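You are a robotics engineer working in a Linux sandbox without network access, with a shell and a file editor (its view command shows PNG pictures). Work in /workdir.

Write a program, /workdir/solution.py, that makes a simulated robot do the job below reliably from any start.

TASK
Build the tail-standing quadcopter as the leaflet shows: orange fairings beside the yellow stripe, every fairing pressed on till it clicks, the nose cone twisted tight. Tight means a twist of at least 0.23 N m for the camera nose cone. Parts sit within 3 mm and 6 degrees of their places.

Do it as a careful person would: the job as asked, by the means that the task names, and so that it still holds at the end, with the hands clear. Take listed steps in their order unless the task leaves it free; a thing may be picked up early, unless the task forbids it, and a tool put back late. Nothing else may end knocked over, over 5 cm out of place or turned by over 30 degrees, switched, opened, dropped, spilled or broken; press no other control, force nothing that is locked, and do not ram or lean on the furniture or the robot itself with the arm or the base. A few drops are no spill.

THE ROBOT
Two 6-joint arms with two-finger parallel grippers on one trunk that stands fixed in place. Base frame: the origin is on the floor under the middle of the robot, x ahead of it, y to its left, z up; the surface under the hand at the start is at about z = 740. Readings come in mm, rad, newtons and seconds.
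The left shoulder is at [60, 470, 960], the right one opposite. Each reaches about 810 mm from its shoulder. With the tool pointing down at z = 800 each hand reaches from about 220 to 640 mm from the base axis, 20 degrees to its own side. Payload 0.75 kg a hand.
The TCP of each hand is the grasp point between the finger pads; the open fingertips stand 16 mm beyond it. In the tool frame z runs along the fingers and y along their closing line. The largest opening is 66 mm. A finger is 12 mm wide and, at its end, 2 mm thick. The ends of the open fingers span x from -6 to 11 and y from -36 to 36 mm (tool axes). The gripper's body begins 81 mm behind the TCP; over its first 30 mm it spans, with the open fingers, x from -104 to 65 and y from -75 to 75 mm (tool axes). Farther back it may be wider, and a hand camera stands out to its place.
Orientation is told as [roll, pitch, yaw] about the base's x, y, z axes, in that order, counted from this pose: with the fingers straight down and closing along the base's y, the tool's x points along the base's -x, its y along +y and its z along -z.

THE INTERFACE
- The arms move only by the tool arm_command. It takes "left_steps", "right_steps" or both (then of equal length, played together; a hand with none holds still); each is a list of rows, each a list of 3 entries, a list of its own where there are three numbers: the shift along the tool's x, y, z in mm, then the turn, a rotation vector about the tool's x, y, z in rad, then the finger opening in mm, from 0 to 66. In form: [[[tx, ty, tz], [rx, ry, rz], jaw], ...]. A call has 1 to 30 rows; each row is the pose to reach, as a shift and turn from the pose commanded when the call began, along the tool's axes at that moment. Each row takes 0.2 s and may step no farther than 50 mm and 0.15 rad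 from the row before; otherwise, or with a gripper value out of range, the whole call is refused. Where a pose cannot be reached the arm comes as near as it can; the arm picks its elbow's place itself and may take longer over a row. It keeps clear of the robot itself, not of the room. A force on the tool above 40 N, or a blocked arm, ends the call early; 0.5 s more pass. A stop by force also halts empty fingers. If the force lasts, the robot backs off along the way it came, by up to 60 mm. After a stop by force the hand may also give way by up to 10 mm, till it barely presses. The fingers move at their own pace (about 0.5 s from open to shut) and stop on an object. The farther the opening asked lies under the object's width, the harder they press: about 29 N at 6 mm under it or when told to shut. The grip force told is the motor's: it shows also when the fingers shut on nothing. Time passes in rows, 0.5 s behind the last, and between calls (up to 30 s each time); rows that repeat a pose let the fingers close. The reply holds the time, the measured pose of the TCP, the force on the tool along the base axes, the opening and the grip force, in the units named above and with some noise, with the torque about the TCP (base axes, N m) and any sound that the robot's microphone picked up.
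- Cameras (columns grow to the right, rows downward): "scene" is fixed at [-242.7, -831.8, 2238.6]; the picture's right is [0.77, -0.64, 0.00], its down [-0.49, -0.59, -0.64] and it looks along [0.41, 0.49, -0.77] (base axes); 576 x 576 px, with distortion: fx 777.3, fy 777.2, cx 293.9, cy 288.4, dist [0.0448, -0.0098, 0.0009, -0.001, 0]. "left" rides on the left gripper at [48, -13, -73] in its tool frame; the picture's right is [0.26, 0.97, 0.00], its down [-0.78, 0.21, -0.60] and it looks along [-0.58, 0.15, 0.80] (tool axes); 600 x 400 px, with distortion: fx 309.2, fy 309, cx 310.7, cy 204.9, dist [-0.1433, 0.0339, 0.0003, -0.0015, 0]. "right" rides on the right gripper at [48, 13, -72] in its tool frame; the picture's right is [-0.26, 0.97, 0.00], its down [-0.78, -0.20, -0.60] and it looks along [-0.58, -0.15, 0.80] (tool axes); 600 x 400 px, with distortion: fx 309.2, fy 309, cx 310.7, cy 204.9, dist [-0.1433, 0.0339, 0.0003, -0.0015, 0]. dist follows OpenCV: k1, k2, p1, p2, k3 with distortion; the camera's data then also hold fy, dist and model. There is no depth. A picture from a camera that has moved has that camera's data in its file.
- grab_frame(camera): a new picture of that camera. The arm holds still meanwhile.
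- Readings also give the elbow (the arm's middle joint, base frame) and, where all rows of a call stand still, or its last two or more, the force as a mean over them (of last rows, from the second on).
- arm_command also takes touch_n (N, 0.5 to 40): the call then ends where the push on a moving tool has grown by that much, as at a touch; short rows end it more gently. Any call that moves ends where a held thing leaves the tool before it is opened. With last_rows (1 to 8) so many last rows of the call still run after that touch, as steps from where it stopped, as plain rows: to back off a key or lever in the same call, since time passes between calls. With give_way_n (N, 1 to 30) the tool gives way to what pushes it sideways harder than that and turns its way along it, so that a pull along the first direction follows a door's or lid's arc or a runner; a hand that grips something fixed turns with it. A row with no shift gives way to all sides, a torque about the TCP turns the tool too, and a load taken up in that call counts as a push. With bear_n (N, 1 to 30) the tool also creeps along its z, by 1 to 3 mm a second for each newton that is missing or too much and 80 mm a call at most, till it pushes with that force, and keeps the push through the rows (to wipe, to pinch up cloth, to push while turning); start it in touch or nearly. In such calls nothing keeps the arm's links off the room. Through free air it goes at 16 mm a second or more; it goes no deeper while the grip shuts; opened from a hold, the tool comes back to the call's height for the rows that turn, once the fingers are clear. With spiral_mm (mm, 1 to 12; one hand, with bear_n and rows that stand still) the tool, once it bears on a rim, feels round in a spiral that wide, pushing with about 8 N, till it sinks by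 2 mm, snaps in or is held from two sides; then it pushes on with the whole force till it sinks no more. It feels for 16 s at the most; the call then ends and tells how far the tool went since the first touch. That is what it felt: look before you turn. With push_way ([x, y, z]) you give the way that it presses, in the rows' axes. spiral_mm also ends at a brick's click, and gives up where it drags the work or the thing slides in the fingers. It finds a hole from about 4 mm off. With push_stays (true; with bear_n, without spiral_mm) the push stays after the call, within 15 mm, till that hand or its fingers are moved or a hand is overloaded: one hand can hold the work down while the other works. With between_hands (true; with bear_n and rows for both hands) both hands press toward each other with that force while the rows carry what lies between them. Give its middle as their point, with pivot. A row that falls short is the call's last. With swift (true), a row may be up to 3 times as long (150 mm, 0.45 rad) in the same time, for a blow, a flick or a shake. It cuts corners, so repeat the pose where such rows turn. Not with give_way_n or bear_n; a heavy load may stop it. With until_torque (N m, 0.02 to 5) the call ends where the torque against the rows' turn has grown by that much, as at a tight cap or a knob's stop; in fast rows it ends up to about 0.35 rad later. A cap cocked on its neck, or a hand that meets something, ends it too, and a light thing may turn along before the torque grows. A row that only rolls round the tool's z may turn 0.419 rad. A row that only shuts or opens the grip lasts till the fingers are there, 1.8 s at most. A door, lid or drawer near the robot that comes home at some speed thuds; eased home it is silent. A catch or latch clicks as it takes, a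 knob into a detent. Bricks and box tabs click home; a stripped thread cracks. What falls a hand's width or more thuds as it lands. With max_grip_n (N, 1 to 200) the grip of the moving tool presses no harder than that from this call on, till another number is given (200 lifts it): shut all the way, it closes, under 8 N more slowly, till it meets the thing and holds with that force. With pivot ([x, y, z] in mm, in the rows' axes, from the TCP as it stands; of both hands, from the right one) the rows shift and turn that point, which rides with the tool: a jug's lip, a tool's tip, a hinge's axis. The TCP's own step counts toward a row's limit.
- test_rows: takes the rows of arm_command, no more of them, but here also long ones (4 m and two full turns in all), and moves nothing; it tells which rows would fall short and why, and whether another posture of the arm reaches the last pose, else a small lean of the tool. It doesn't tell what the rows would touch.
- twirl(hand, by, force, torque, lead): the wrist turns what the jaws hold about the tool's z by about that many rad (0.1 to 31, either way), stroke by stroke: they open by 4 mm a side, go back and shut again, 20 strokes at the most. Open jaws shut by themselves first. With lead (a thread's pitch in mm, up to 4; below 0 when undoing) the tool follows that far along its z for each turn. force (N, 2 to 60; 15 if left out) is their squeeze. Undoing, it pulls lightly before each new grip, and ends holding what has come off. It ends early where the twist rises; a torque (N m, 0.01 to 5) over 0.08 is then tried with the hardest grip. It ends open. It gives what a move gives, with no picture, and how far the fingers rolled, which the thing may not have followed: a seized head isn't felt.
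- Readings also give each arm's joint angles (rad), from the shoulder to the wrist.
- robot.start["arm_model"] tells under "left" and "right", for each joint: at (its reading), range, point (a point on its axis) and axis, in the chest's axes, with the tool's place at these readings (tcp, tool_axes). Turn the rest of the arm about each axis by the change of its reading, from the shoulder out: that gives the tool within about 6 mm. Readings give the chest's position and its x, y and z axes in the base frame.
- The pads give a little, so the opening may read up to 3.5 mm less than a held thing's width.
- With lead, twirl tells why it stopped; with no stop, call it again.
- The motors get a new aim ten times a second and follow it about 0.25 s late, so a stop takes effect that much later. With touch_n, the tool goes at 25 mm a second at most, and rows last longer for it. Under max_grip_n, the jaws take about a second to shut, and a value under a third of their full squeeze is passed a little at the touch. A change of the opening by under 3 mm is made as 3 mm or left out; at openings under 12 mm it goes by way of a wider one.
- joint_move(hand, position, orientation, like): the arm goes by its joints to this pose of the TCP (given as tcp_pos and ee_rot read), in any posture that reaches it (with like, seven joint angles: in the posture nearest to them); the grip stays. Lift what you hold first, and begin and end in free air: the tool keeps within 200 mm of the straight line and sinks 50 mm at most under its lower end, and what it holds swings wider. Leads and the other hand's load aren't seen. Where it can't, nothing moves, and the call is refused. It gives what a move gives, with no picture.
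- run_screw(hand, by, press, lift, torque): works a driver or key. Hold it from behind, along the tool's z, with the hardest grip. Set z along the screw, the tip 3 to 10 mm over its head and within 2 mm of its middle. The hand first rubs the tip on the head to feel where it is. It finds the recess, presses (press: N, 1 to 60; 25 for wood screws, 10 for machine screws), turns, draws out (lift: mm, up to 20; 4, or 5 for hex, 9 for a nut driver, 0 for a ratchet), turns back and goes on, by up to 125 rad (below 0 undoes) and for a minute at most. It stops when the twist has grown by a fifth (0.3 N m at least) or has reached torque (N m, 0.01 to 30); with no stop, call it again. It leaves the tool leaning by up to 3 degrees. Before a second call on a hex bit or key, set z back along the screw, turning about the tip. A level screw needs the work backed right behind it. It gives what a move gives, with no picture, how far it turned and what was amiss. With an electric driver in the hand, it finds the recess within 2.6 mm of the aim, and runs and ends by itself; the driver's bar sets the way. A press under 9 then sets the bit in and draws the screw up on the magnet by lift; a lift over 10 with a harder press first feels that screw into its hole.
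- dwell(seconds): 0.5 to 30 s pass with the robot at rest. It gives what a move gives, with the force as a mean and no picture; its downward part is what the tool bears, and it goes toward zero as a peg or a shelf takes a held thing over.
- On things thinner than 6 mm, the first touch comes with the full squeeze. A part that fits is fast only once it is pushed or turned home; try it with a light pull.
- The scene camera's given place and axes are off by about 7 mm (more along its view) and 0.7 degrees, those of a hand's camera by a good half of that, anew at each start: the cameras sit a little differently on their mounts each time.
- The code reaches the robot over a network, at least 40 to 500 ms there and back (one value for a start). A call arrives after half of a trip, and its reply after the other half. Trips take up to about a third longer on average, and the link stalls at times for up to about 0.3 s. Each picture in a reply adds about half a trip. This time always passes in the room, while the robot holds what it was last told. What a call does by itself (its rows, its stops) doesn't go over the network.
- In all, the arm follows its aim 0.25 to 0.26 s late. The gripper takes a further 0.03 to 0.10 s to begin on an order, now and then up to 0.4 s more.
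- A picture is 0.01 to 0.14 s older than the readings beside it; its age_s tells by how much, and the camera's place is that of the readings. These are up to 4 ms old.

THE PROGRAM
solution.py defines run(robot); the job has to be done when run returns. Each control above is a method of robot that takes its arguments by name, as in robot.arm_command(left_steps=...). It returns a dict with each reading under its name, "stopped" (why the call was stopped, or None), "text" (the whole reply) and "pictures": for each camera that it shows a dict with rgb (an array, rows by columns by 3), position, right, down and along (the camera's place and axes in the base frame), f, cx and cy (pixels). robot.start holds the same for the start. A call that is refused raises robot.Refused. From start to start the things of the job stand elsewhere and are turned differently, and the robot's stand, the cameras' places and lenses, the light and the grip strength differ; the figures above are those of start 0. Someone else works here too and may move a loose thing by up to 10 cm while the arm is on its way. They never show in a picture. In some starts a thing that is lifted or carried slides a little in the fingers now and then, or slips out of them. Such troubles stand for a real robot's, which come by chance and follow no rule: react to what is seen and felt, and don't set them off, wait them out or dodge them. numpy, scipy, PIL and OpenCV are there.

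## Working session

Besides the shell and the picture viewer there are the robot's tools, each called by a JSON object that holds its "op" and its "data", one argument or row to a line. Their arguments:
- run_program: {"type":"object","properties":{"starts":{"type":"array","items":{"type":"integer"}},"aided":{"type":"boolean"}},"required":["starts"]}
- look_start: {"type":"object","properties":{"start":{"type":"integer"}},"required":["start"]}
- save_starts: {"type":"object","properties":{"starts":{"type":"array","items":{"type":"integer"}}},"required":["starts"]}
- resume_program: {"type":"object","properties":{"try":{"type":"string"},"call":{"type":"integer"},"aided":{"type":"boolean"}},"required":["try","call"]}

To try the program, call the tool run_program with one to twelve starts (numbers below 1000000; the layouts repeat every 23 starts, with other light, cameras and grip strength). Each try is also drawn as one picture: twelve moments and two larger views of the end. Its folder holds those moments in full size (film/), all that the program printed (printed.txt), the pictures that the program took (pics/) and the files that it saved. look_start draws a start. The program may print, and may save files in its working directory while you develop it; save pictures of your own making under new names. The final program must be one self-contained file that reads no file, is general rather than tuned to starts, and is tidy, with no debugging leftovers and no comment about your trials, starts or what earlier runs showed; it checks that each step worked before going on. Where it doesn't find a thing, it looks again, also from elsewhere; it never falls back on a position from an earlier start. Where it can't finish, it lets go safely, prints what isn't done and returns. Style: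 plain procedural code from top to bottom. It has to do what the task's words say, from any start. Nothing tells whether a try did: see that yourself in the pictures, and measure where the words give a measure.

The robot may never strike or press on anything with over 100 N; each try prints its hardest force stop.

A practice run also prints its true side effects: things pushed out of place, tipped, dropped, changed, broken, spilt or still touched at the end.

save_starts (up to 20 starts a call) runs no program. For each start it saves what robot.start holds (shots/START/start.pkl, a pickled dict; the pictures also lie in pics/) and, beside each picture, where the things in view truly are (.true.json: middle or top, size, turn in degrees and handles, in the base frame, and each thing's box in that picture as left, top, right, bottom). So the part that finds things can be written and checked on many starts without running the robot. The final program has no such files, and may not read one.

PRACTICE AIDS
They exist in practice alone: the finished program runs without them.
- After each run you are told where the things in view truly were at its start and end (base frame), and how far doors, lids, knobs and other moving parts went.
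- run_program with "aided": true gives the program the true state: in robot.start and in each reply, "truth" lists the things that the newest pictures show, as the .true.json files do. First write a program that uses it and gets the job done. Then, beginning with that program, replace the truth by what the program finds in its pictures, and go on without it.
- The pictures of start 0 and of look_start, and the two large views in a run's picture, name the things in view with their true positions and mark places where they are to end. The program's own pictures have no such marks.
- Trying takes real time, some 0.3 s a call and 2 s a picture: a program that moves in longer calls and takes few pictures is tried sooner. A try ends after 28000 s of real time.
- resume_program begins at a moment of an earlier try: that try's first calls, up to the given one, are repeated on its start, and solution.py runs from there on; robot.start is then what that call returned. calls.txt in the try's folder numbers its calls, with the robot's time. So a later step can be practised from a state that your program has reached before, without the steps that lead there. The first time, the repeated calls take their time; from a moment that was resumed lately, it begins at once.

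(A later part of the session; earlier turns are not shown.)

```bash
cd /workdir && wc -l src/*.py && cat mk.sh && cat src/task.py
```

```text
   252 src/arm.py
    84 src/arm0.py
    96 src/calib.py
    64 src/dbg.py
    13 src/e1.py
    21 src/e10.py
    30 src/e11.py
    28 src/e12.py
    29 src/e13.py
    27 src/e14.py
    21 src/e15.py
    43 src/e16.py
    18 src/e17.py
    20 src/e18.py
    25 src/e19.py
    40 src/e2.py
    39 src/e20.py
     5 src/e21.py
     9 src/e22.py
     8 src/e23.py
    36 src/e3.py
     9 src/e4.py
    54 src/e8.py
    52 src/e9.py
   213 src/find.py
    27 src/full.py
    73 src/hand.py
     8 src/head.py
   129 src/parts.py
   292 src/plan.py
   398 src/task.py
   358 src/vision.py
   234 src/watch.py
    37 src/x_base.py
    41 src/x_exp.py
    56 src/x_kin.py
  2889 total
#!/bin/bash
cd /workdir/src; cat head.py vision.py parts.py arm.py calib.py hand.py find.py plan.py watch.py task.py "$@" > ../solution.py; python3 -m py_compile ../solution.py


# ---------------------------------------------------------------- taking and fitting one part

def holding(hand):
    held = arms[hand]['held']
    return bool(held) and abs(arms[hand]['width'] - GRIPS[held['kind']]['width']) < 4


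def slid_poses(view, shape, grip, others):
    """The few best fitting poses, in the tool's frame, that a part may have slid to between the fingers."""
    shifts = np.array([(x, 0, z) for x in range(-18, 19) for z in range(-18, 19)])
    trials = []
    for tilt in np.arange(-0.9, 0.91, 0.05):
        T = pose(TIP, Ry(tilt)) @ pose(-TIP) @ grip
        _, points, _, normals = visible_edges(view, shape, T, [(shape, T)] + others)
        if len(points) > 20:
            every = len(points) // 120 + 1
            score = edge_score(view, pixels_of(view, apply(T, points[::every]) + shifts[:, None]), normals[::every], 2.0)
            trials.append((score.max(), pose(shifts[score.argmax()]) @ T))
    return [T for _, T in sorted(trials, key=lambda trial: -trial[0])[:8]]


def regard_held(hand):
    """Measure how the held part sits in the fingers. Gives the picture."""
    view, thing, tool = look(hand), arms[hand]['held'], tool_pose(hand)
    shape, grip = KINDS[thing['kind']]['shape'], thing['grip']
    local = dict(view, T=inv(tool) @ view['T'])
    others = [(body, inv(tool) @ T) for body, T in bodies_but(thing)]
    lever = np.eye(6)
    lever[:3, 3:] = np.cross(TIP - grip[:3, 3], np.eye(3)).T
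    spread = lever @ np.diag([1.5, 0.6, 1.5, 0.015, 0.05, 0.015]) ** 2 @ lever.T
    best = match([local], shape, grip, spread, others, (9, 7, 5, 4, 3, 2, 1.5))
    for start in slid_poses(local, shape, grip, others) if best['share'] < 0.85 * thing['clear'] else ():
        fit = match([local], shape, start, spread, others, (6, 4, 3, 2, 1.5))
        if fit['count'] * fit['share'] > 1.15 * best['count'] * best['share']:
            best = fit
    note('held', thing['kind'], gap(inv(grip) @ best['T'], pose()), best['share'], best['count'])
    if best['share'] > 0.3:
        thing.update(grip=best['T'], T=tool @ best['T'], clear=best['share'])
    return view


def let_go(hand, opening, seat):
    """Open the fingers and draw them back."""
    thing = arms[hand]['held']
    thing.update(T=tool_pose(hand) @ thing['grip'], seat=seat)
    arms[hand]['held'] = None
    set_jaw(hand, opening)
    withdraw(hand)


def withdraw(hand):
    start = tool_pose(hand)
    for _ in range(2):
        if glide(hand, backed(start, LOOK_BACK), 15.0):
            break


def give_up_lost(hand):
    """The part has left the fingers: get clear and look for it."""
    thing, place = arms[hand]['held'], tool_pose(hand)[:3, 3]
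    note('LOST', thing['kind'], place)
    let_go(hand, GRIPS[thing['kind']]['openings'][0], None)
    forget(thing)
    observe(look(hand))
    seek([thing['kind']], place)


def sighted(hand, thing):
    """Take a picture of the thing that the hand is about to grip. Tells whether it is still there."""
    view = look(hand)
    if thing['seat'] is None or thing['seat'][0] == 'stand':
        observe(view)
    if not any(thing is known for known in world['things']):
        return False
    if thing['kind'] == 'cone' and thing['seat'] is None:
        face_cone(view, thing)
    if thing['seat'] and remeasure(view, thing) is False:
        forget(thing)
        return False
    return thing.get('view') is view


def face_cone(view, cone):
    """Only its lens tells how the cone is turned, so all turns are tried."""
    others = bodies_but(cone)
    trials = [measure(view, 'cone', turned(cone['T'], angle), others, 0.5, 0.15) for angle in np.arange(20) * np.pi / 10]
    cone['T'] = max(trials, key=lambda fit: fit['count'])['T']


def approach(hand, thing, grasp, opening):
    """Bring the open fingers around a part, looking at it twice on the way. Tells whether they got there."""
    planned = thing['T']
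    q = joints_for(hand, backed(levelled(planned) @ grasp, LOOK_BACK), 603.0)
    arms[hand]['jaw'] = 66.0
    if q is None or not (take_turn(hand) and travel(hand, q)):
        return False
    for distance in (40, 0):
        if not sighted(hand, thing):
            break
        goal, moved = levelled(thing['T']) @ grasp, gap(thing['T'], planned)
        if np.linalg.norm(moved[:3]) > 25 or abs(moved[5]) > 0.35 or station_cost(hand, goal, 10, opening, surroundings(thing)) == np.inf:
            note('replan', thing['kind'], moved)
            break
        arms[hand]['jaw'] = opening
        if not glide(hand, backed(goal, distance) if distance else raised(goal, 5)):
            break
        if not distance and hover(hand, goal, TIP, 1.1, 4, 5.0):
            return True
    withdraw(hand)
    return False


def squeezed(grip, kind):
    """A part's pose in the tool's frame after the shutting fingers have centred it and squared its flat faces."""
    if kind in ('wing', 'battery'):
        face = grip[:3, np.abs(grip[1, :2]).argmax()]
        grip = pose(TIP, turn(np.cross(face * np.sign(face[1]), [0, 1, 0]))) @ pose(-TIP) @ grip
    return pose((0, -apply(grip, GRIPS[kind]['points'][0, :3])[1], 0)) @ grip


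def pick(move):
    """Grip a part and lift it clear. Tells whether it is held."""
    hand, thing = move['hand'], move['thing']
    rim = SEATS[thing['seat'][0]][0] if thing['seat'] else 0
    if not approach(hand, thing, move['grasp'], move['opening']):
        return False
    thing.update(grip=squeezed(inv(tool_pose(hand)) @ thing['T'], thing['kind']), seat=('hand', hand), clear=0.7, done=False)
    arms[hand]['held'] = thing
    set_jaw(hand, 0)
    note('gripped', thing['kind'], hand, arms[hand]['width'], world['reply'][hand + '_grasp_force'])
    if holding(hand):
        glide(hand, raised(tool_pose(hand), rim + 16), 5.0)
    return holding(hand)


def tool_for(hand, target):
    """The tool pose that puts the held part at a pose."""
    return target @ inv(arms[hand]['held']['grip'])


def foot_height(hand, seat):
    """How far the held part is above its place in the seat."""
    thing = arms[hand]['held']
    foot = GRIPS[thing['kind']]['foot']
    return apply(tool_pose(hand) @ thing['grip'], foot)[2] - apply(seat_pose(seat), foot)[2]


def regard_seat(hand, seat):
    """Measure the held part and, in the same picture, what it is to go into."""
    view = regard_held(hand)
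    if seat[0] in ('slot', 'bay', 'nose'):
        remeasure_fuselage(view)
    elif seat[0] in ('ring', 'cap'):
        remeasure(view, thing_at('slot' if seat[0] == 'ring' else 'ring', seat[1]))
    else:
        observe(view)


def station_for(hand, seat, solids):
    """Cost, turn and opening for placing the held part as it now sits in the fingers."""
    thing, (rim, _, free) = arms[hand]['held'], SEATS[seat[0]]
    return best_station(hand, thing['kind'], raised(seat_pose(seat), free), inv(thing['grip']), rim - free + 6, solids, 0.3)


def placeable(hand, seat, spin):
    thing, (rim, _, free) = arms[hand]['held'], SEATS[seat[0]]
    tool = tool_for(hand, raised(seat_pose(seat) @ pose(R=Rz(spin)), free))
    return station_cost(hand, tool, rim - free + 3, arms[hand]['width'] + 4, surroundings(thing)) < np.inf


def descend(hand, seat, height, step):
    """Lower the held part step by step to a height above its place. Tells whether it got there without being held up."""
    expected = foot_height(hand, seat)
    while foot_height(hand, seat) > height + 0.7:
        depth = min(step, foot_height(hand, seat) - height + 1)
        expected -= depth
        if not lower(hand, depth) or foot_height(hand, seat) - expected > 4.5:
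            return False
    return True


def enter(hand, seat, spin):
    """Bring the held part's foot into the mouth of a seat, trying around if it lands on the rim. Tells whether it is in."""
    thing = arms[hand]['held']
    rim, inside, _ = SEATS[seat[0]]
    foot = GRIPS[thing['kind']]['foot']
    spot = 0
    for _ in range(10):
        if not placeable(hand, seat, spin):
            note('not placeable')
            return False
        aside = 0.5 * np.sqrt(spot) * np.array([np.cos(2.4 * spot), np.sin(2.4 * spot), 0])
        goal = tool_for(hand, pose(aside + [0, 0, rim + 2]) @ seat_pose(seat) @ pose(R=Rz(spin)))
        if glide(hand, raised(goal, 9)) and hover(hand, goal, apply(thing['grip'], foot), 0.5, 8):
            descend(hand, seat, inside - 1, 8.0)
        if not holding(hand):
            return False
        regard_seat(hand, seat)
        miss = apply(tool_pose(hand) @ thing['grip'], foot) - apply(seat_pose(seat), foot)
        note('probe', seat, spot, miss @ seat_pose(seat)[:3, :3], world['reply'][hand + '_wrist_force'])
        if miss[2] < inside and np.hypot(*miss[:2]) < 3:
            return True
        spot += np.hypot(*(miss - aside)[:2]) < 0.9
        glide(hand, raised(tool_pose(hand), rim + 4 - miss[2]), 4.0)
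    return False


def lead_down(hand, seat, opening):
    """Lead the part on down as far as the fingers have room. Tells whether it may be let go."""
    solids, start, height = surroundings(arms[hand]['held']), tool_pose(hand), foot_height(hand, seat)
    depth = 0
    while depth < height + 1:
        q = joints_for(hand, raised(start, -depth - 2), 604.0)
        if q is None or crowding(hand, q, opening, solids) > 2.2:
            break
        depth += 2
    descend(hand, seat, min(height - depth, SEATS[seat[0]][2]), 14.0)
    return foot_height(hand, seat) < SEATS[seat[0]][2] + 2.5


def press(hand):
    """Push the held fairing down, ever harder, till it is heard to snap on."""
    base, point = arms[hand]['aim'].copy(), arms[hand]['held']['grip'][:3, 3]
    for force in (8, 14, 19, 24, 28, 32):
        ran = bear(hand, force, point, base)
        snapped = 'snap' in world['heard'] or 'click' in world['heard']
        note('press', force, world['heard'][:30], world['reply'][hand + '_wrist_force'])
        if snapped or not ran:
            break
    if ran:
        bear(hand, 0, point, base)
    return snapped


def place(hand, seat):
    """Carry the held part to a seat, fit it and check it. Tells whether it was let go there."""
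    thing, rim = arms[hand]['held'], SEATS[seat[0]][0]
    cost, spin, opening = station_for(hand, seat, surroundings(thing))
    if cost == np.inf:
        note('no station')
        return False
    over = tool_for(hand, raised(seat_pose(seat) @ pose(R=Rz(spin)), rim + 12))
    q = joints_for(hand, within_reach(hand, backed(over, 45)), 603.0)
    if q is None or not travel(hand, q) or not holding(hand):
        return False
    regard_seat(hand, seat)
    if seat[0] == 'table':
        goal = tool_for(hand, seat_pose(seat) @ pose(R=Rz(spin)))
        if gaps(balls_in(KINDS[thing['kind']]['shape'], seat_pose(seat)), surroundings(thing)).min() < 10 or not placeable(hand, seat, spin):
            return False
        if not (glide(hand, raised(goal, 15)) and glide(hand, raised(goal, 4), 3.0) and lower(hand, foot_height(hand, seat) + 2)):
            return False
        let_go(hand, opening, None)
        observe(look(hand))
        return True
    if not (enter(hand, seat, spin) and lead_down(hand, seat, opening)):
        if holding(hand):
            glide(hand, raised(tool_pose(hand), rim + 10 - foot_height(hand, seat)), 4.0)
        return False
    snapped = seat[0] != 'cap' or press(hand)
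    note('release', seat, foot_height(hand, seat))
    let_go(hand, opening, seat)
    thing['T'] = raised(seat_pose(seat) @ pose(R=Rz(spin)), 3 * (seat[0] == 'nose'))
    if not inspect(hand, thing, look(hand)):
        forget(thing)
    thing['done'] = snapped and (thing['T'] - seat_pose(seat))[2, 3] < (4.5 if seat[0] == 'nose' else 2)
    return True


def carry_out(move):
    """Make one move. Whatever goes wrong, the hand ends empty and the list of things is up to date."""
    hand, thing = move['hand'], move['thing']
    note('MOVE', thing['kind'], hand, move['seat'], move['cost'], np.degrees(np.arccos(-move['grasp'][2, 2])))
    if not (pick(move) and place(hand, move['seat'])):
        thing['misses'] += 0.5
    for _ in range(3):
        if holding(hand):
            set_aside(hand)
    if arms[hand]['held']:
        give_up_lost(hand)


def set_aside(hand):
    """Put the held part in the nearest free place."""
    thing = arms[hand]['held']
    solids = surroundings(thing)
    costs = {stop: station_for(hand, stop, solids)[0] + nearness + np.linalg.norm((seat_pose(stop) - tool_pose(hand))[:3, 3]) / 300
             for stop, nearness in stopovers(thing, solids)}
    return bool(costs) and place(hand, min(costs, key=costs.get))


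# ---------------------------------------------------------------- twisting the nose cone

TIGHT_TWIST, SURE_TWIST, THREAD_DROP = 0.45, 0.72, 2.0


def plan_stroke(cone):
    """The hand, first grasp and length of the best clockwise stroke that the cone can be given."""
    solids, step, best = surroundings(cone), np.pi / 36, (-np.inf, None)
    for hand, lean in itertools.product(HANDS, np.radians((33, 40, 46, 52))):
        start = bearing(cone['T'][:3, 3] - arms[hand]['shoulder']) - bearing(cone['T'][:3, 0]) + 14 * step
        grasps = [pose([0, 0, 19] - R @ TIP, R) for R in (leaning(start - k * step, lean) for k in range(29))]
        costs = [station_cost(hand, levelled(cone['T']) @ grasp, 6, 66, solids) for grasp in grasps]
        for first, count in itertools.product(range(17), range(4, 13)):
            worth = 0.5 * count - max(costs[first:first + count + 1])
            if worth > best[0]:
                best = worth, (hand, grasps[first], count * step)
    return best[1]


def stroke(hand, cone, length):
    """Shut the fingers on the cone and turn it clockwise till it resists. Gives the greatest twist that was felt."""
    set_jaw(hand, 0)
    start, axis, twist = tool_pose(hand), cone['T'][:3, 3], 0.0
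    angles = np.arange(0.04, length, 0.04)
    path = [joints_for(hand, pose(axis - [0, 0, THREAD_DROP * angle], Rz(-angle)) @ pose(-axis) @ start, 604.5) for angle in angles]
    aims = aims_for(hand, list(itertools.takewhile(lambda q: q is not None, path)), arms[hand]['q'])
    while aims and twist < SURE_TWIST and abs(arms[hand]['width'] - GRIPS['cone']['width']) < 4:
        count = 1 if twist > TIGHT_TWIST else 2
        if not play(hand, aims[:count], hold=2):
            break
        aims, twist = aims[count:], max(twist, world['reply'][hand + '_moment'][2])
        note('twist', np.degrees(gap(tool_pose(hand), start)[5]), world['reply'][hand + '_moment'][2], world['heard'][:30])
    cone['T'] = turned(cone['T'], gap(tool_pose(hand), start)[5])
    set_jaw(hand, 66)
    withdraw(hand)
    return twist


def tighten(cone):
    """Twist the cone stroke by stroke till it stops against a twist well over the one that is asked. Tells whether it did."""
    for _ in range(7):
        plan = plan_stroke(cone)
        if plan is None:
            return False
        hand, grasp, length = plan
        if approach(hand, cone, grasp, 66):
            before = cone['T']
            twist = stroke(hand, cone, length)
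            view = look(hand)
            face_cone(view, cone)
            if not inspect(hand, cone, view):
                return False
            note('stroke', hand, twist, np.degrees(bearing((inv(world['fuselage']) @ cone['T'])[:3, 0])), cone['T'][2, 3] - world['jig'][2, 3])
            if twist > SURE_TWIST or (twist > TIGHT_TWIST and abs(gap(cone['T'], before)[5]) < 0.1):
                return True
    return False


# ---------------------------------------------------------------- the job

def make_room():
    """Before anything is built, set the parts in the open that the quadcopter would shut in."""
    for _ in range(8):
        thing = shut_in_part()
        move = thing and plan_clearing(thing)
        if not move:
            return
        carry_out(move)


def steps():
    """The leaflet's steps as (kind, seat); within each step the seats far from the robot come first."""
    far_first = sorted(range(4), key=lambda k: -seat_pose(('slot', k))[:2, 3] @ [1, 0.1])
    return ([('wing', ('slot', k)) for k in far_first] + [('motor', ('ring', k)) for k in far_first]
            + [('orange' if np.cos(DIAGONALS[k]) < 0 else 'white', ('cap', k)) for k in far_first]
            + [('battery', ('bay', 0)), ('cone', ('nose', 0))])


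def open_steps():
    return [(kind, seat) for kind, seat in steps() if not (thing_at(*seat) and thing_at(*seat)['done'])]


def advance(kind, seat):
    """Make one move toward filling a seat. Tells whether there was one to make."""
    earlier = [seat for _, seat in steps()[:steps().index((kind, seat))]]
    if all(thing['seat'] in earlier for thing in things_of(kind)):
        seek([kind], world['jig'][:3, 3])
    spare = [thing for thing in things_of(kind) if thing['seat'] not in earlier and thing['misses'] < 4]
    spare = [thing for thing in spare if thing['seat'] == seat] or spare
    move = spare and (plan_move(spare, seat) or plan_clearing(spare[0]))
    if move:
        carry_out(move)
    return bool(move)


def build():
    """Do the leaflet's steps in their order. Gives a list of what isn't done."""
    make_room()
    for _ in range(70):
        if not (open_steps() and advance(*open_steps()[0])):
            break
        stage()
    if open_steps():
        return ['%s in %s %d' % (kind, *seat) for kind, seat in open_steps()]
    return [] if tighten(thing_at('nose', 0)) else ['twisting the nose cone tight']
```

```bash
cd /workdir && cat src/head.py src/vision.py src/parts.py
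```

```text
import itertools

import cv2
import numpy as np
from scipy.spatial import ConvexHull
from scipy.spatial.distance import cdist
from scipy.spatial.transform import Rotation

# ---------------------------------------------------------------- poses

def turn(vector):
    return cv2.Rodrigues(np.array(vector, float))[0]


def turn_of(R):
    return Rotation.from_matrix(R).as_rotvec()


def Rx(a):
    return turn([a, 0, 0])


def Ry(a):
    return turn([0, a, 0])


def Rz(a):
    return turn([0, 0, a])


def pose(p=(0, 0, 0), R=np.eye(3)):
    T = np.eye(4)
    T[:3, :3] = R
    T[:3, 3] = p
    return T


def inv(T):
    return pose(-T[:3, :3].T @ T[:3, 3], T[:3, :3].T)


def apply(T, points):
    return np.asarray(points, float) @ T[:3, :3].T + T[:3, 3]


def nudged(T, step):
    """T shifted by step[:3] and turned about its own origin by step[3:], both in base axes."""
    return pose(T[:3, 3] + step[:3], turn(step[3:]) @ T[:3, :3])


def gap(T, start):
    """The step that nudges start into T."""
    return np.r_[T[:3, 3] - start[:3, 3], turn_of(T[:3, :3] @ start[:3, :3].T)]


def raised(T, height):
    return pose((0, 0, height)) @ T


def turned(T, angle, point=(0, 0, 0)):
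    """T turned about the vertical through a point of its own."""
    place = apply(T, point)
    return pose(place, Rz(angle)) @ pose(-place) @ T


def bearing(vector):
    return np.arctan2(vector[1], vector[0])


def levelled(T):
    return pose(T[:3, 3], Rz(bearing(T[:3, 0])))


def unit(v):
    return v / np.maximum(np.linalg.norm(v, axis=-1, keepdims=True), 1e-12)


def wrap(angle, period=2 * np.pi):
    return (angle + period / 2) % period - period / 2


# ---------------------------------------------------------------- shapes

def new_shape():
    """Edge samples with their tangents, smooth outlines, and convex hulls that hide what lies behind."""
    return dict(points=np.zeros((0, 3)), tangents=np.zeros((0, 3)), lathes=[], lofts=[], hulls=[])


def add_lines(shape, corners, T=np.eye(4), closed=False, step=1.5):
    corners = apply(T, corners)
    ends = np.roll(corners, -1, 0) if closed else corners[1:]
    for a, b in zip(corners, ends):
        n = max(1, int(np.linalg.norm(b - a) / step + 0.137))
        share = (np.arange(n) + 1.0) / (n + 1)
        shape['points'] = np.vstack([shape['points'], a + share[:, None] * (b - a)])
        shape['tangents'] = np.vstack([shape['tangents'], np.tile(unit(b - a), (n, 1))])


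def add_arc(shape, radius, z, T=np.eye(4), start=0.0, end=2 * np.pi, step=1.5):
    n = max(8, int(radius * (end - start) / step + 0.137))
    a = start + (np.arange(n) + 0.5) / n * (end - start)
    shape['points'] = np.vstack([shape['points'], apply(T, np.c_[radius * np.cos(a), radius * np.sin(a), z + 0 * a])])
    shape['tangents'] = np.vstack([shape['tangents'], np.c_[-np.sin(a), np.cos(a), 0 * a] @ T[:3, :3].T])


def add_hull(shape, corners, T=np.eye(4)):
    corners = apply(T, corners)
    planes = ConvexHull(corners).equations
    planes = planes[np.unique(planes.round(3), axis=0, return_index=True)[1]]
    middle = corners.mean(0)
    shape['hulls'].append((planes, middle, np.linalg.norm(corners - middle, axis=1).max(), corners))


def add_box(shape, x, y, z, T=np.eye(4), step=1.5, foot=True):
    ring = [(x[0], y[0]), (x[1], y[0]), (x[1], y[1]), (x[0], y[1])]
    for level in z if foot else z[1:]:
        add_lines(shape, [(a, b, level) for a, b in ring], T, True, step)
    for a, b in ring:
        add_lines(shape, [(a, b, z[0]), (a, b, z[1])], T, step=step)
    add_hull(shape, [(a, b, level) for a, b in ring for level in z], T)


def add_lathe(shape, profile, T=np.eye(4), step=1.5):
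    """A convex body of revolution about z; profile lists (radius, z) from the bottom up."""
    profile = np.array(profile, float)
    rows = []
    for a, b in zip(profile, profile[1:]):
        n = max(1, int(np.linalg.norm(b - a) / step + 0.137))
        normal = unit(np.array([b[1] - a[1], a[0] - b[0]]))
        rows += [np.r_[a + (k + 0.5) / n * (b - a), normal] for k in range(n)]
    shape['lathes'].append((np.array(rows), T))
    coarse = profile[np.unique(np.linspace(0, len(profile) - 1, 6).round().astype(int))]
    a = np.arange(16) * np.pi / 8
    add_hull(shape, np.vstack([np.c_[r * np.cos(a), r * np.sin(a), z + 0 * a] for r, z in coarse]), T)


def add_loft(shape, first, second):
    """A convex body ruled between two closed curves with equally many points."""
    shape['lofts'].append((first, second))
    add_hull(shape, np.vstack([first[::4], second[::4]]))


def middle_of(shape):
    return np.mean([hull[1] for hull in shape['hulls']], 0)


def edges_seen_from(shape, eye):
    """All edge samples of a shape, with the outlines of its smooth parts as they appear from eye."""
    points, tangents = [shape['points']], [shape['tangents']]
    for rows, T in shape['lathes']:
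        local = apply(inv(T), eye)
        r, z, nr, nz = rows.T
        cosine = (nr * r + nz * (z - local[2])) / np.maximum(nr * np.hypot(*local[:2]), 1e-9)
        for side in (-1, 1):
            a = np.arctan2(local[1], local[0]) + side * np.arccos(np.clip(cosine, -1, 1))
            P = np.c_[r * np.cos(a), r * np.sin(a), z]
            tangent = unit(np.cross(np.c_[nr * np.cos(a), nr * np.sin(a), nz], P - local))
            points.append(apply(T, P))
            tangents.append(tangent @ T[:3, :3].T * (np.abs(cosine) < 1)[:, None])
    for first, second in shape['lofts']:
        normals = np.cross(np.roll(first, -1, 0) - first, second - first)
        front = ((first - eye) * normals).sum(1) > 0
        share = np.linspace(0.03, 0.97, 36)[:, None]
        for k in (np.argmax(front & ~np.roll(front, 1)), np.argmax(~front & np.roll(front, 1))):
            points.append(first[k] + share * (second[k] - first[k]))
            tangents.append(np.tile(unit(second[k] - first[k]), (len(share), 1)))
    return np.vstack(points), np.vstack(tangents)


def hidden(points, eye, bodies, swell=-0.25):
    """Which of the points cannot be seen from eye for the bodies, each a (shape, pose)."""
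    out = np.zeros(len(points), bool)
    for shape, T in bodies:
        back = inv(T)
        start = apply(back, eye)
        rays = apply(back, points) - start
        length = np.linalg.norm(rays, axis=1)
        for planes, middle, radius, _ in shape['hulls']:
            along = np.clip(rays @ (middle - start) / length ** 2, 0, 1)
            miss = np.linalg.norm(start + along[:, None] * rays - middle, axis=1)
            near = np.flatnonzero(~out & (miss < radius + max(swell, 0)))
            if len(near) == 0:
                continue
            slope = rays[near] @ planes[:, :3].T
            cross = (swell - planes[:, :3] @ start - planes[:, 3]) / np.where(np.abs(slope) < 1e-9, 1e-9, slope)
            enter = np.where(slope <= -1e-9, cross, 0).max(1)
            leave = np.where(slope > -1e-9, cross, 1).min(1)
            out[near[enter < np.minimum(leave, 1)]] = True
    return out


# ---------------------------------------------------------------- cameras

def project(lens, X):
    """Pixels of points given in a camera's frame."""
    z = np.maximum(X[..., 2], 1.0)
    x, y = np.clip(X[..., 0] / z, -2, 2), np.clip(X[..., 1] / z, -2, 2)
    k1, k2, p1, p2, k3 = lens['dist']
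    r2 = x * x + y * y
    radial = 1 + r2 * (k1 + r2 * (k2 + r2 * k3))
    u = x * radial + 2 * p1 * x * y + p2 * (r2 + 2 * x * x)
    v = y * radial + p1 * (r2 + 2 * y * y) + 2 * p2 * x * y
    return np.stack([lens['f'] * u + lens['cx'], lens['fy'] * v + lens['cy']], -1)


def rays_of(lens, pixels):
    K = np.array([[lens['f'], 0, lens['cx']], [0, lens['fy'], lens['cy']], [0, 0, 1]])
    xy = cv2.undistortPoints(np.asarray(pixels, float).reshape(-1, 1, 2), K, np.asarray(lens['dist'], float))[:, 0]
    return np.c_[xy, np.ones(len(xy))]


def make_view(picture):
    """A picture prepared for measuring, with the camera's pose as it is told."""
    axes = np.column_stack([picture['right'], picture['down'], picture['along']])
    told = pose(picture['position'], Rotation.from_matrix(axes).as_matrix())
    lens = dict(f=picture['f'], fy=picture.get('fy', picture['f']), cx=picture['cx'], cy=picture['cy'],
                dist=np.asarray(picture.get('dist', np.zeros(5)), float))
    rgb = np.asarray(picture['rgb']).astype(np.float32)
    return dict(rgb=rgb, tone=cv2.GaussianBlur(rgb, (0, 0), 0.6), lens=lens, told=told, T=told.copy(),
                free=np.ones(rgb.shape[:2], bool))


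def pixels_of(view, points):
    return project(view['lens'], apply(inv(view['T']), points))


def in_picture(view, pixels, margin=3):
    height, width = view['free'].shape
    u, v = pixels[..., 0], pixels[..., 1]
    inside = (u > margin) & (u < width - 1 - margin) & (v > margin) & (v < height - 1 - margin)
    return inside & view['free'][np.clip(v, 0, height - 1).round().astype(int), np.clip(u, 0, width - 1).round().astype(int)]


def sample(image, pixels):
    grid = pixels.astype(np.float32)
    return cv2.remap(image, grid[..., 0], grid[..., 1], cv2.INTER_LINEAR, borderMode=cv2.BORDER_REPLICATE)


def outlines(view, shape, T):
    """The polygons in the picture that a body's hulls cover."""
    polygons = []
    for _, middle, radius, corners in shape['hulls']:
        to_camera = inv(view['T']) @ T
        if len(corners) <= 24 and radius > 0.15 * np.linalg.norm(apply(to_camera, middle)):
            share = np.linspace(0, 0.5, 7)[:, None, None, None]
            corners = (corners * share + corners[:, None] * (1 - share)).reshape(-1, 3)
        X = apply(to_camera, corners)
        X = X[X[:, 2] > 0.45 * np.hypot(X[:, 0], X[:, 1])]
        if len(X) > 2:
            polygons.append(cv2.convexHull(project(view['lens'], X).astype(np.float32))[:, 0])
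    return polygons


def filled(polygons, size):
    mask = np.zeros(size, np.uint8)
    for polygon in polygons:
        cv2.fillConvexPoly(mask, np.round(16 * polygon).astype(np.int32), 1, shift=4)
    return mask


def cover(view, bodies):
    return filled([polygon for shape, T in bodies for polygon in outlines(view, shape, T)], view['free'].shape)


def visible_edges(view, shape, T, bodies):
    """Edge samples of one body that this view should show: indices, points, pixels and normals in the picture."""
    eye = view['T'][:3, 3]
    points, tangents = edges_seen_from(shape, apply(inv(T), eye))
    to_camera = inv(view['T']) @ T
    X = apply(to_camera, points)
    pixels = project(view['lens'], X)
    along = project(view['lens'], X + 0.1 * tangents @ to_camera[:3, :3].T) - pixels
    speed = np.linalg.norm(along, axis=1) * np.linalg.norm(X, axis=1) / (0.1 * view['lens']['f'])
    keep = np.flatnonzero((X[:, 2] > 15) & (speed > 0.2) & in_picture(view, pixels))
    keep = keep[~hidden(apply(T, points[keep]), eye, bodies)]
    return keep, points[keep], pixels[keep], unit(along[keep, ::-1] * [1, -1])


def edge_strength(view, pixels, normals, reach):
    """Contrast across each edge sample, at half-pixel offsets along its normal."""
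    offsets = np.arange(-2 * reach - 4, 2 * reach + 5) * 0.5
    line = pixels[:, None] + offsets[None, :, None] * normals[:, None]
    side = normals[:, None, ::-1] * [1, -1]
    tone = sum(sample(view['tone'], line + k * side) for k in (-1.2, 0, 1.2)) / 3
    change = np.linalg.norm(tone[:, 3:] - tone[:, :-3], axis=2) / np.sqrt(3)
    level = (tone[:, 3:] + tone[:, :-3]).mean(2) / 2
    return (offsets[3:] + offsets[:-3]) / 2, change, level


def find_edges(view, pixels, normals, reach):
    """Offset to the likeliest edge within reach pixels of each sample, and how much to trust it."""
    offsets, change, level = edge_strength(view, pixels, normals, int(np.ceil(reach)))
    middle = change[:, 1:-1]
    clear = np.clip((middle - 1.0) / (4 + 0.06 * level[:, 1:-1]), 0, None)
    peak = (middle >= change[:, :-2]) & (middle > change[:, 2:])
    worth = peak * clear / (1 + 0.5 * clear) * np.exp(-(offsets[1:-1] / reach) ** 2)
    k = worth.argmax(1)
    n = np.arange(len(k))
    a, b, c = change[n, k], change[n, k + 1], change[n, k + 2]
    offset = offsets[k + 1] + 0.5 * np.clip(0.5 * (a - c) / np.minimum(a - 2 * b + c, -1e-6), -0.5, 0.5)
    return offset, np.minimum(clear[n, k], 1) ** 2 * (worth[n, k] > 0)


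def pixel_slopes(view, points, normals):
    """How far each point moves along its normal in the picture per mm along the base axes."""
    base = pixels_of(view, points)
    return np.stack([((pixels_of(view, points + 0.01 * axis) - base) * normals).sum(1) / 0.01 for axis in np.eye(3)], 1)


def edge_maps(view, blur):
    """Edge contrast for eight directions of the normal, saturated so that faint edges count too."""
    if blur not in view:
        tone = cv2.GaussianBlur(view['rgb'], (0, 0), 1.0)
        gx, gy = (cv2.Sobel(tone, cv2.CV_32F, *d, scale=0.125) for d in ((1, 0), (0, 1)))
        xx, xy, yy = (gx * gx).mean(2), (gx * gy).mean(2), (gy * gy).mean(2)
        size = np.sqrt(xx + yy)
        clear = np.clip((size - 0.6) / (1.5 + 0.025 * tone.mean(2)), 0, 1) * view['free']
        angle = 0.5 * np.arctan2(2 * xy, xx - yy)
        maps = [(clear * np.cos(angle - k * np.pi / 8) ** 12).astype(np.float32) for k in range(8)]
        view[blur] = np.array([cv2.GaussianBlur(m, (0, 0), blur) - cv2.GaussianBlur(m, (0, 0), 3 * blur + 3) for m in maps])
    return view[blur]


def edge_score(view, pixels, normals, blur):
    """Mean edge response for sets of samples; the last axis but one runs over the samples."""
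    maps = edge_maps(view, blur)
    way = np.round(np.arctan2(normals[..., 1], normals[..., 0]) * 8 / np.pi).astype(int) % 8
    u = np.clip(pixels[..., 0] + 0.5, 0, maps.shape[2] - 1).astype(int)
    v = np.clip(pixels[..., 1] + 0.5, 0, maps.shape[1] - 1).astype(int)
    return (maps[way, v, u] * in_picture(view, pixels, 1)).mean(-1)


def edge_terms(view, shape, T, bodies, reach):
    """For one body in one view: offsets of the edges found, their weights, and their slopes by a nudge of the body."""
    _, points, pixels, normals = visible_edges(view, shape, T, bodies)
    if len(points) < 6:
        return np.zeros((0, 6)), np.zeros(0), np.zeros(0)
    offsets, weights = find_edges(view, pixels, normals, reach)
    points = apply(T, points)
    slopes = pixel_slopes(view, points, normals)
    return np.c_[slopes, np.cross(points - T[:3, 3], slopes)], offsets, weights


def match(views, shape, T, spread, others=(), reaches=(5, 4, 3, 2, 1.5), guess=None):
    """The pose that lays a body's edges on those of the pictures, what they tell of it, and the share that fits.

    spread is the covariance of the nudge that may lead from the guess to the true pose."""
    guess = T if guess is None else guess
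    belief = np.linalg.inv(spread)
    for reach in reaches:
        terms = [edge_terms(view, shape, T, [(shape, T)] + list(others), reach) for view in views]
        J, offsets, weights = (np.concatenate(part) for part in zip(*terms))
        step, misfit, known = np.zeros(6), offsets, np.zeros((6, 6))
        for k in range(5):
            width = max(0.6, reach / (1 + 0.7 * k))
            trust = weights / (1 + (misfit / width) ** 2) ** 2 / width ** 2
            known = J.T @ (J * trust[:, None])
            step = np.linalg.solve(known + belief, J.T @ (trust * offsets) - belief @ gap(T, guess))
            misfit = offsets - J @ step
        T = nudged(T, step)
    good = (weights * (np.abs(misfit) < 0.7)).sum()
    return dict(T=T, known=known, share=good / max(len(weights), 1), count=good)


def spread_of(shift, angle):
    return np.diag(np.r_[np.ones(3) * shift, np.ones(3) * angle] ** 2)


# ---------------------------------------------------------------- the parts, in mm

FUSELAGE_TOP, SHOULDER_RING, SLOT_FLOOR, BAY_FLOOR, RAIL_PLACE = 137.0, 131.0, 66.0, 81.0, 17.88
RING_PLACE, RING_HEIGHT, FLANGE_TOP, MOTOR_FOOT = 72.1, 11.9, 5.37, -22.4
STAND_HEIGHT, STAND_SEATS = 38.0, (-81, -27, 27, 81)
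DIAGONALS = np.pi / 4 + np.arange(4) * np.pi / 2


def fuselage_shape():
    """The origin is on the table under its axis and the stripe faces -x."""
    shape = new_shape()
    add_hull(shape, [(26 * np.cos(a), 26 * np.sin(a), z) for a in np.arange(8) * np.pi / 4 for z in (6, 66)])
    add_lathe(shape, [(27.9, 66.2), (27.9, SHOULDER_RING)])
    add_lathe(shape, [(24.63, SHOULDER_RING), (24.63, FUSELAGE_TOP)])
    neck, head = 2.85, 5.89
    mouth, flank = np.sqrt(24.63 ** 2 - neck ** 2), np.sqrt(27.9 ** 2 - neck ** 2)
    half_slot = [(mouth, neck), (22.43, neck), (22.43, head), (17.6, head)]
    for angle in DIAGONALS:
        T = pose(R=Rz(angle))
        add_lines(shape, [(x, y, FUSELAGE_TOP) for x, y in half_slot] + [(x, -y, FUSELAGE_TOP) for x, y in half_slot[::-1]], T, step=1.2)
        add_lines(shape, [(14.05, -14.05, FUSELAGE_TOP), (14.05, 14.05, FUSELAGE_TOP)], T)
        for side in (-1, 1):
            add_lines(shape, [(flank, neck * side, SHOULDER_RING), (flank, neck * side, SLOT_FLOOR + 1)], T)
        for radius, z in ((24.63, FUSELAGE_TOP), (27.9, SHOULDER_RING)):
            add_arc(shape, radius, z, T, np.arcsin(neck / radius), np.pi / 2 - np.arcsin(neck / radius))
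    add_lines(shape, [(-27.44, y, z) for y, z in ((-6.44, 71.1), (6.44, 71.1), (6.44, 126.6), (-6.44, 126.6))], closed=True)
    return shape


def jig_shape():
    """The fuselage with the plate and the posts around it."""
    shape = fuselage_shape()
    add_arc(shape, 106.95, 6.1, step=4)
    add_hull(shape, [(106 * np.cos(a), 106 * np.sin(a), z) for a in np.arange(20) * np.pi / 10 for z in (0, 6)])
    for angle in DIAGONALS:
        for side in (-1, 1):
            add_box(shape, (84.23, 95.67), sorted((13.04 * side, 18.52 * side)), (6.1, 65.5), pose(R=Rz(angle)), 2.5, foot=False)
        add_arc(shape, 1.48, 8.1, pose(Rz(angle - np.pi / 4) @ [91.85, 0, 0]))
    return shape


def wing_shape():
    """The origin is under the back of the rail and x runs toward the ring."""
    shape = new_shape()
    head, neck, height = 5.58, 2.63, 64.0
    half_rail = [(10.63, neck), (4.26, neck), (4.26, head), (0, head)]
    add_lines(shape, [(x, y, height) for x, y in half_rail] + [(x, -y, height) for x, y in half_rail[::-1]], step=1.2)
    for x, y in itertools.product((0, 4.26), (-head, head)):
        add_lines(shape, [(x, y, 4), (x, y, height)])
    toe = [(x, y, 0) for x in (0.85, 3.4) for y in (-3.35, 3.35)]
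    add_lines(shape, [(0, -head, 4), toe[0], toe[1], (0, head, 4)], step=1.2)
    add_hull(shape, toe + list(itertools.product((0, 4.26), (-head, head), (4, height))))
    add_hull(shape, list(itertools.product((4.26, 10.63), (-neck, neck), (0, height))))
    a = np.arange(128) * np.pi / 64
    up, across = np.cos(a), np.sin(a) * (1 - 0.06 * np.cos(a) + 0.46 * np.cos(a) ** 2)
    root = np.c_[10.63 + 0 * a, 6.41 * across, 32.2 * (1 + up)]
    tip = np.c_[53.82 + 0 * a, 6.0 * across, 17.3 * (1 + up)]
    add_loft(shape, root, tip)
    add_lines(shape, root[::2], closed=True, step=9)
    add_lines(shape, tip[::3], closed=True, step=9)
    T = pose((RING_PLACE, 0, 0))
    add_lathe(shape, [(17.48, 0), (17.48, RING_HEIGHT)], T)
    for radius, z in ((17.48, 0), (17.48, RING_HEIGHT), (11.77, RING_HEIGHT)):
        add_arc(shape, radius, z, T)
    return shape


def bullet_shape(radius, shoulder, height):
    shape = new_shape()
    a = np.linspace(0, np.pi / 2, 14)[:-1]
    add_lathe(shape, [(radius, 0)] + list(zip(radius * np.cos(a) ** 1.1, shoulder + (height - shoulder) * np.sin(a))) + [(0.01, height)])
    add_arc(shape, radius, 0)
    return shape


def cone_shape():
    """The lens looks toward -x."""
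    shape = bullet_shape(27.7, 30.7, 76.1)
    T = pose((-19.9, 0, 62.35), Ry(-1.19))
    add_arc(shape, 7.72, 0, T)
    add_arc(shape, 4.73, 0, T)
    add_lathe(shape, [(7.72, -4), (7.72, 0)], T)
    return shape


def battery_shape():
    shape = new_shape()
    add_box(shape, (-13.65, 13.65), (-13.65, 13.65), (0, 73.6))
    add_lines(shape, [(-13.65, -13.65, 6.2), (13.65, -13.65, 6.2), (13.65, 13.65, 6.2), (-13.65, 13.65, 6.2)], closed=True)
    return shape


def motor_shape():
    """The origin is in the plane on which the flange rests."""
    shape = new_shape()
    add_lathe(shape, [(14.2, 0), (14.2, 4.57), (13.4, FLANGE_TOP)])
    add_lathe(shape, [(6.98, FLANGE_TOP), (6.98, 17.0), (6.18, 17.8)])
    for radius, z in ((14.2, 0), (14.2, 4.57), (6.98, FLANGE_TOP), (6.98, 17.0)):
        add_arc(shape, radius, z)
    add_lathe(shape, [(11.0, MOTOR_FOOT), (11.0, 0)])
    add_lathe(shape, [(2.5, -31), (2.5, MOTOR_FOOT)])
    add_arc(shape, 11.0, MOTOR_FOOT)
    add_arc(shape, 11.0, -14.06)
    return shape


def stand_shape():
    shape = new_shape()
    add_box(shape, (-109.8, 109.8), (-23.9, 23.9), (33, STAND_HEIGHT), step=3)
    for ends in ((-109.6, -102), (102, 109.6)):
        add_box(shape, ends, (-30, 30), (0, 33), step=3)
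    return shape


def leaflet_shape():
    """The origin is under the middle of the sheet's lower edge, and the sheet leans back toward x."""
    shape = new_shape()
    sheet = [(0, -210, 1), (0, 210, 1), (139, 210, 264), (139, -210, 264)]
    add_lines(shape, sheet, closed=True, step=6)
    add_hull(shape, sheet + [(x + 4, y, z - 1) for x, y, z in sheet])
    add_hull(shape, [(x, y, z) for y in (-150, 150) for x, z in ((6, 0), (193, 0), (100, 175))])
    return shape


FUSELAGE, JIG, WING = fuselage_shape(), jig_shape(), wing_shape()
FAIRING, CONE, BATTERY, MOTOR = bullet_shape(17.55, 19.7, 42.0), cone_shape(), battery_shape(), motor_shape()
STAND, LEAFLET = stand_shape(), leaflet_shape()
```

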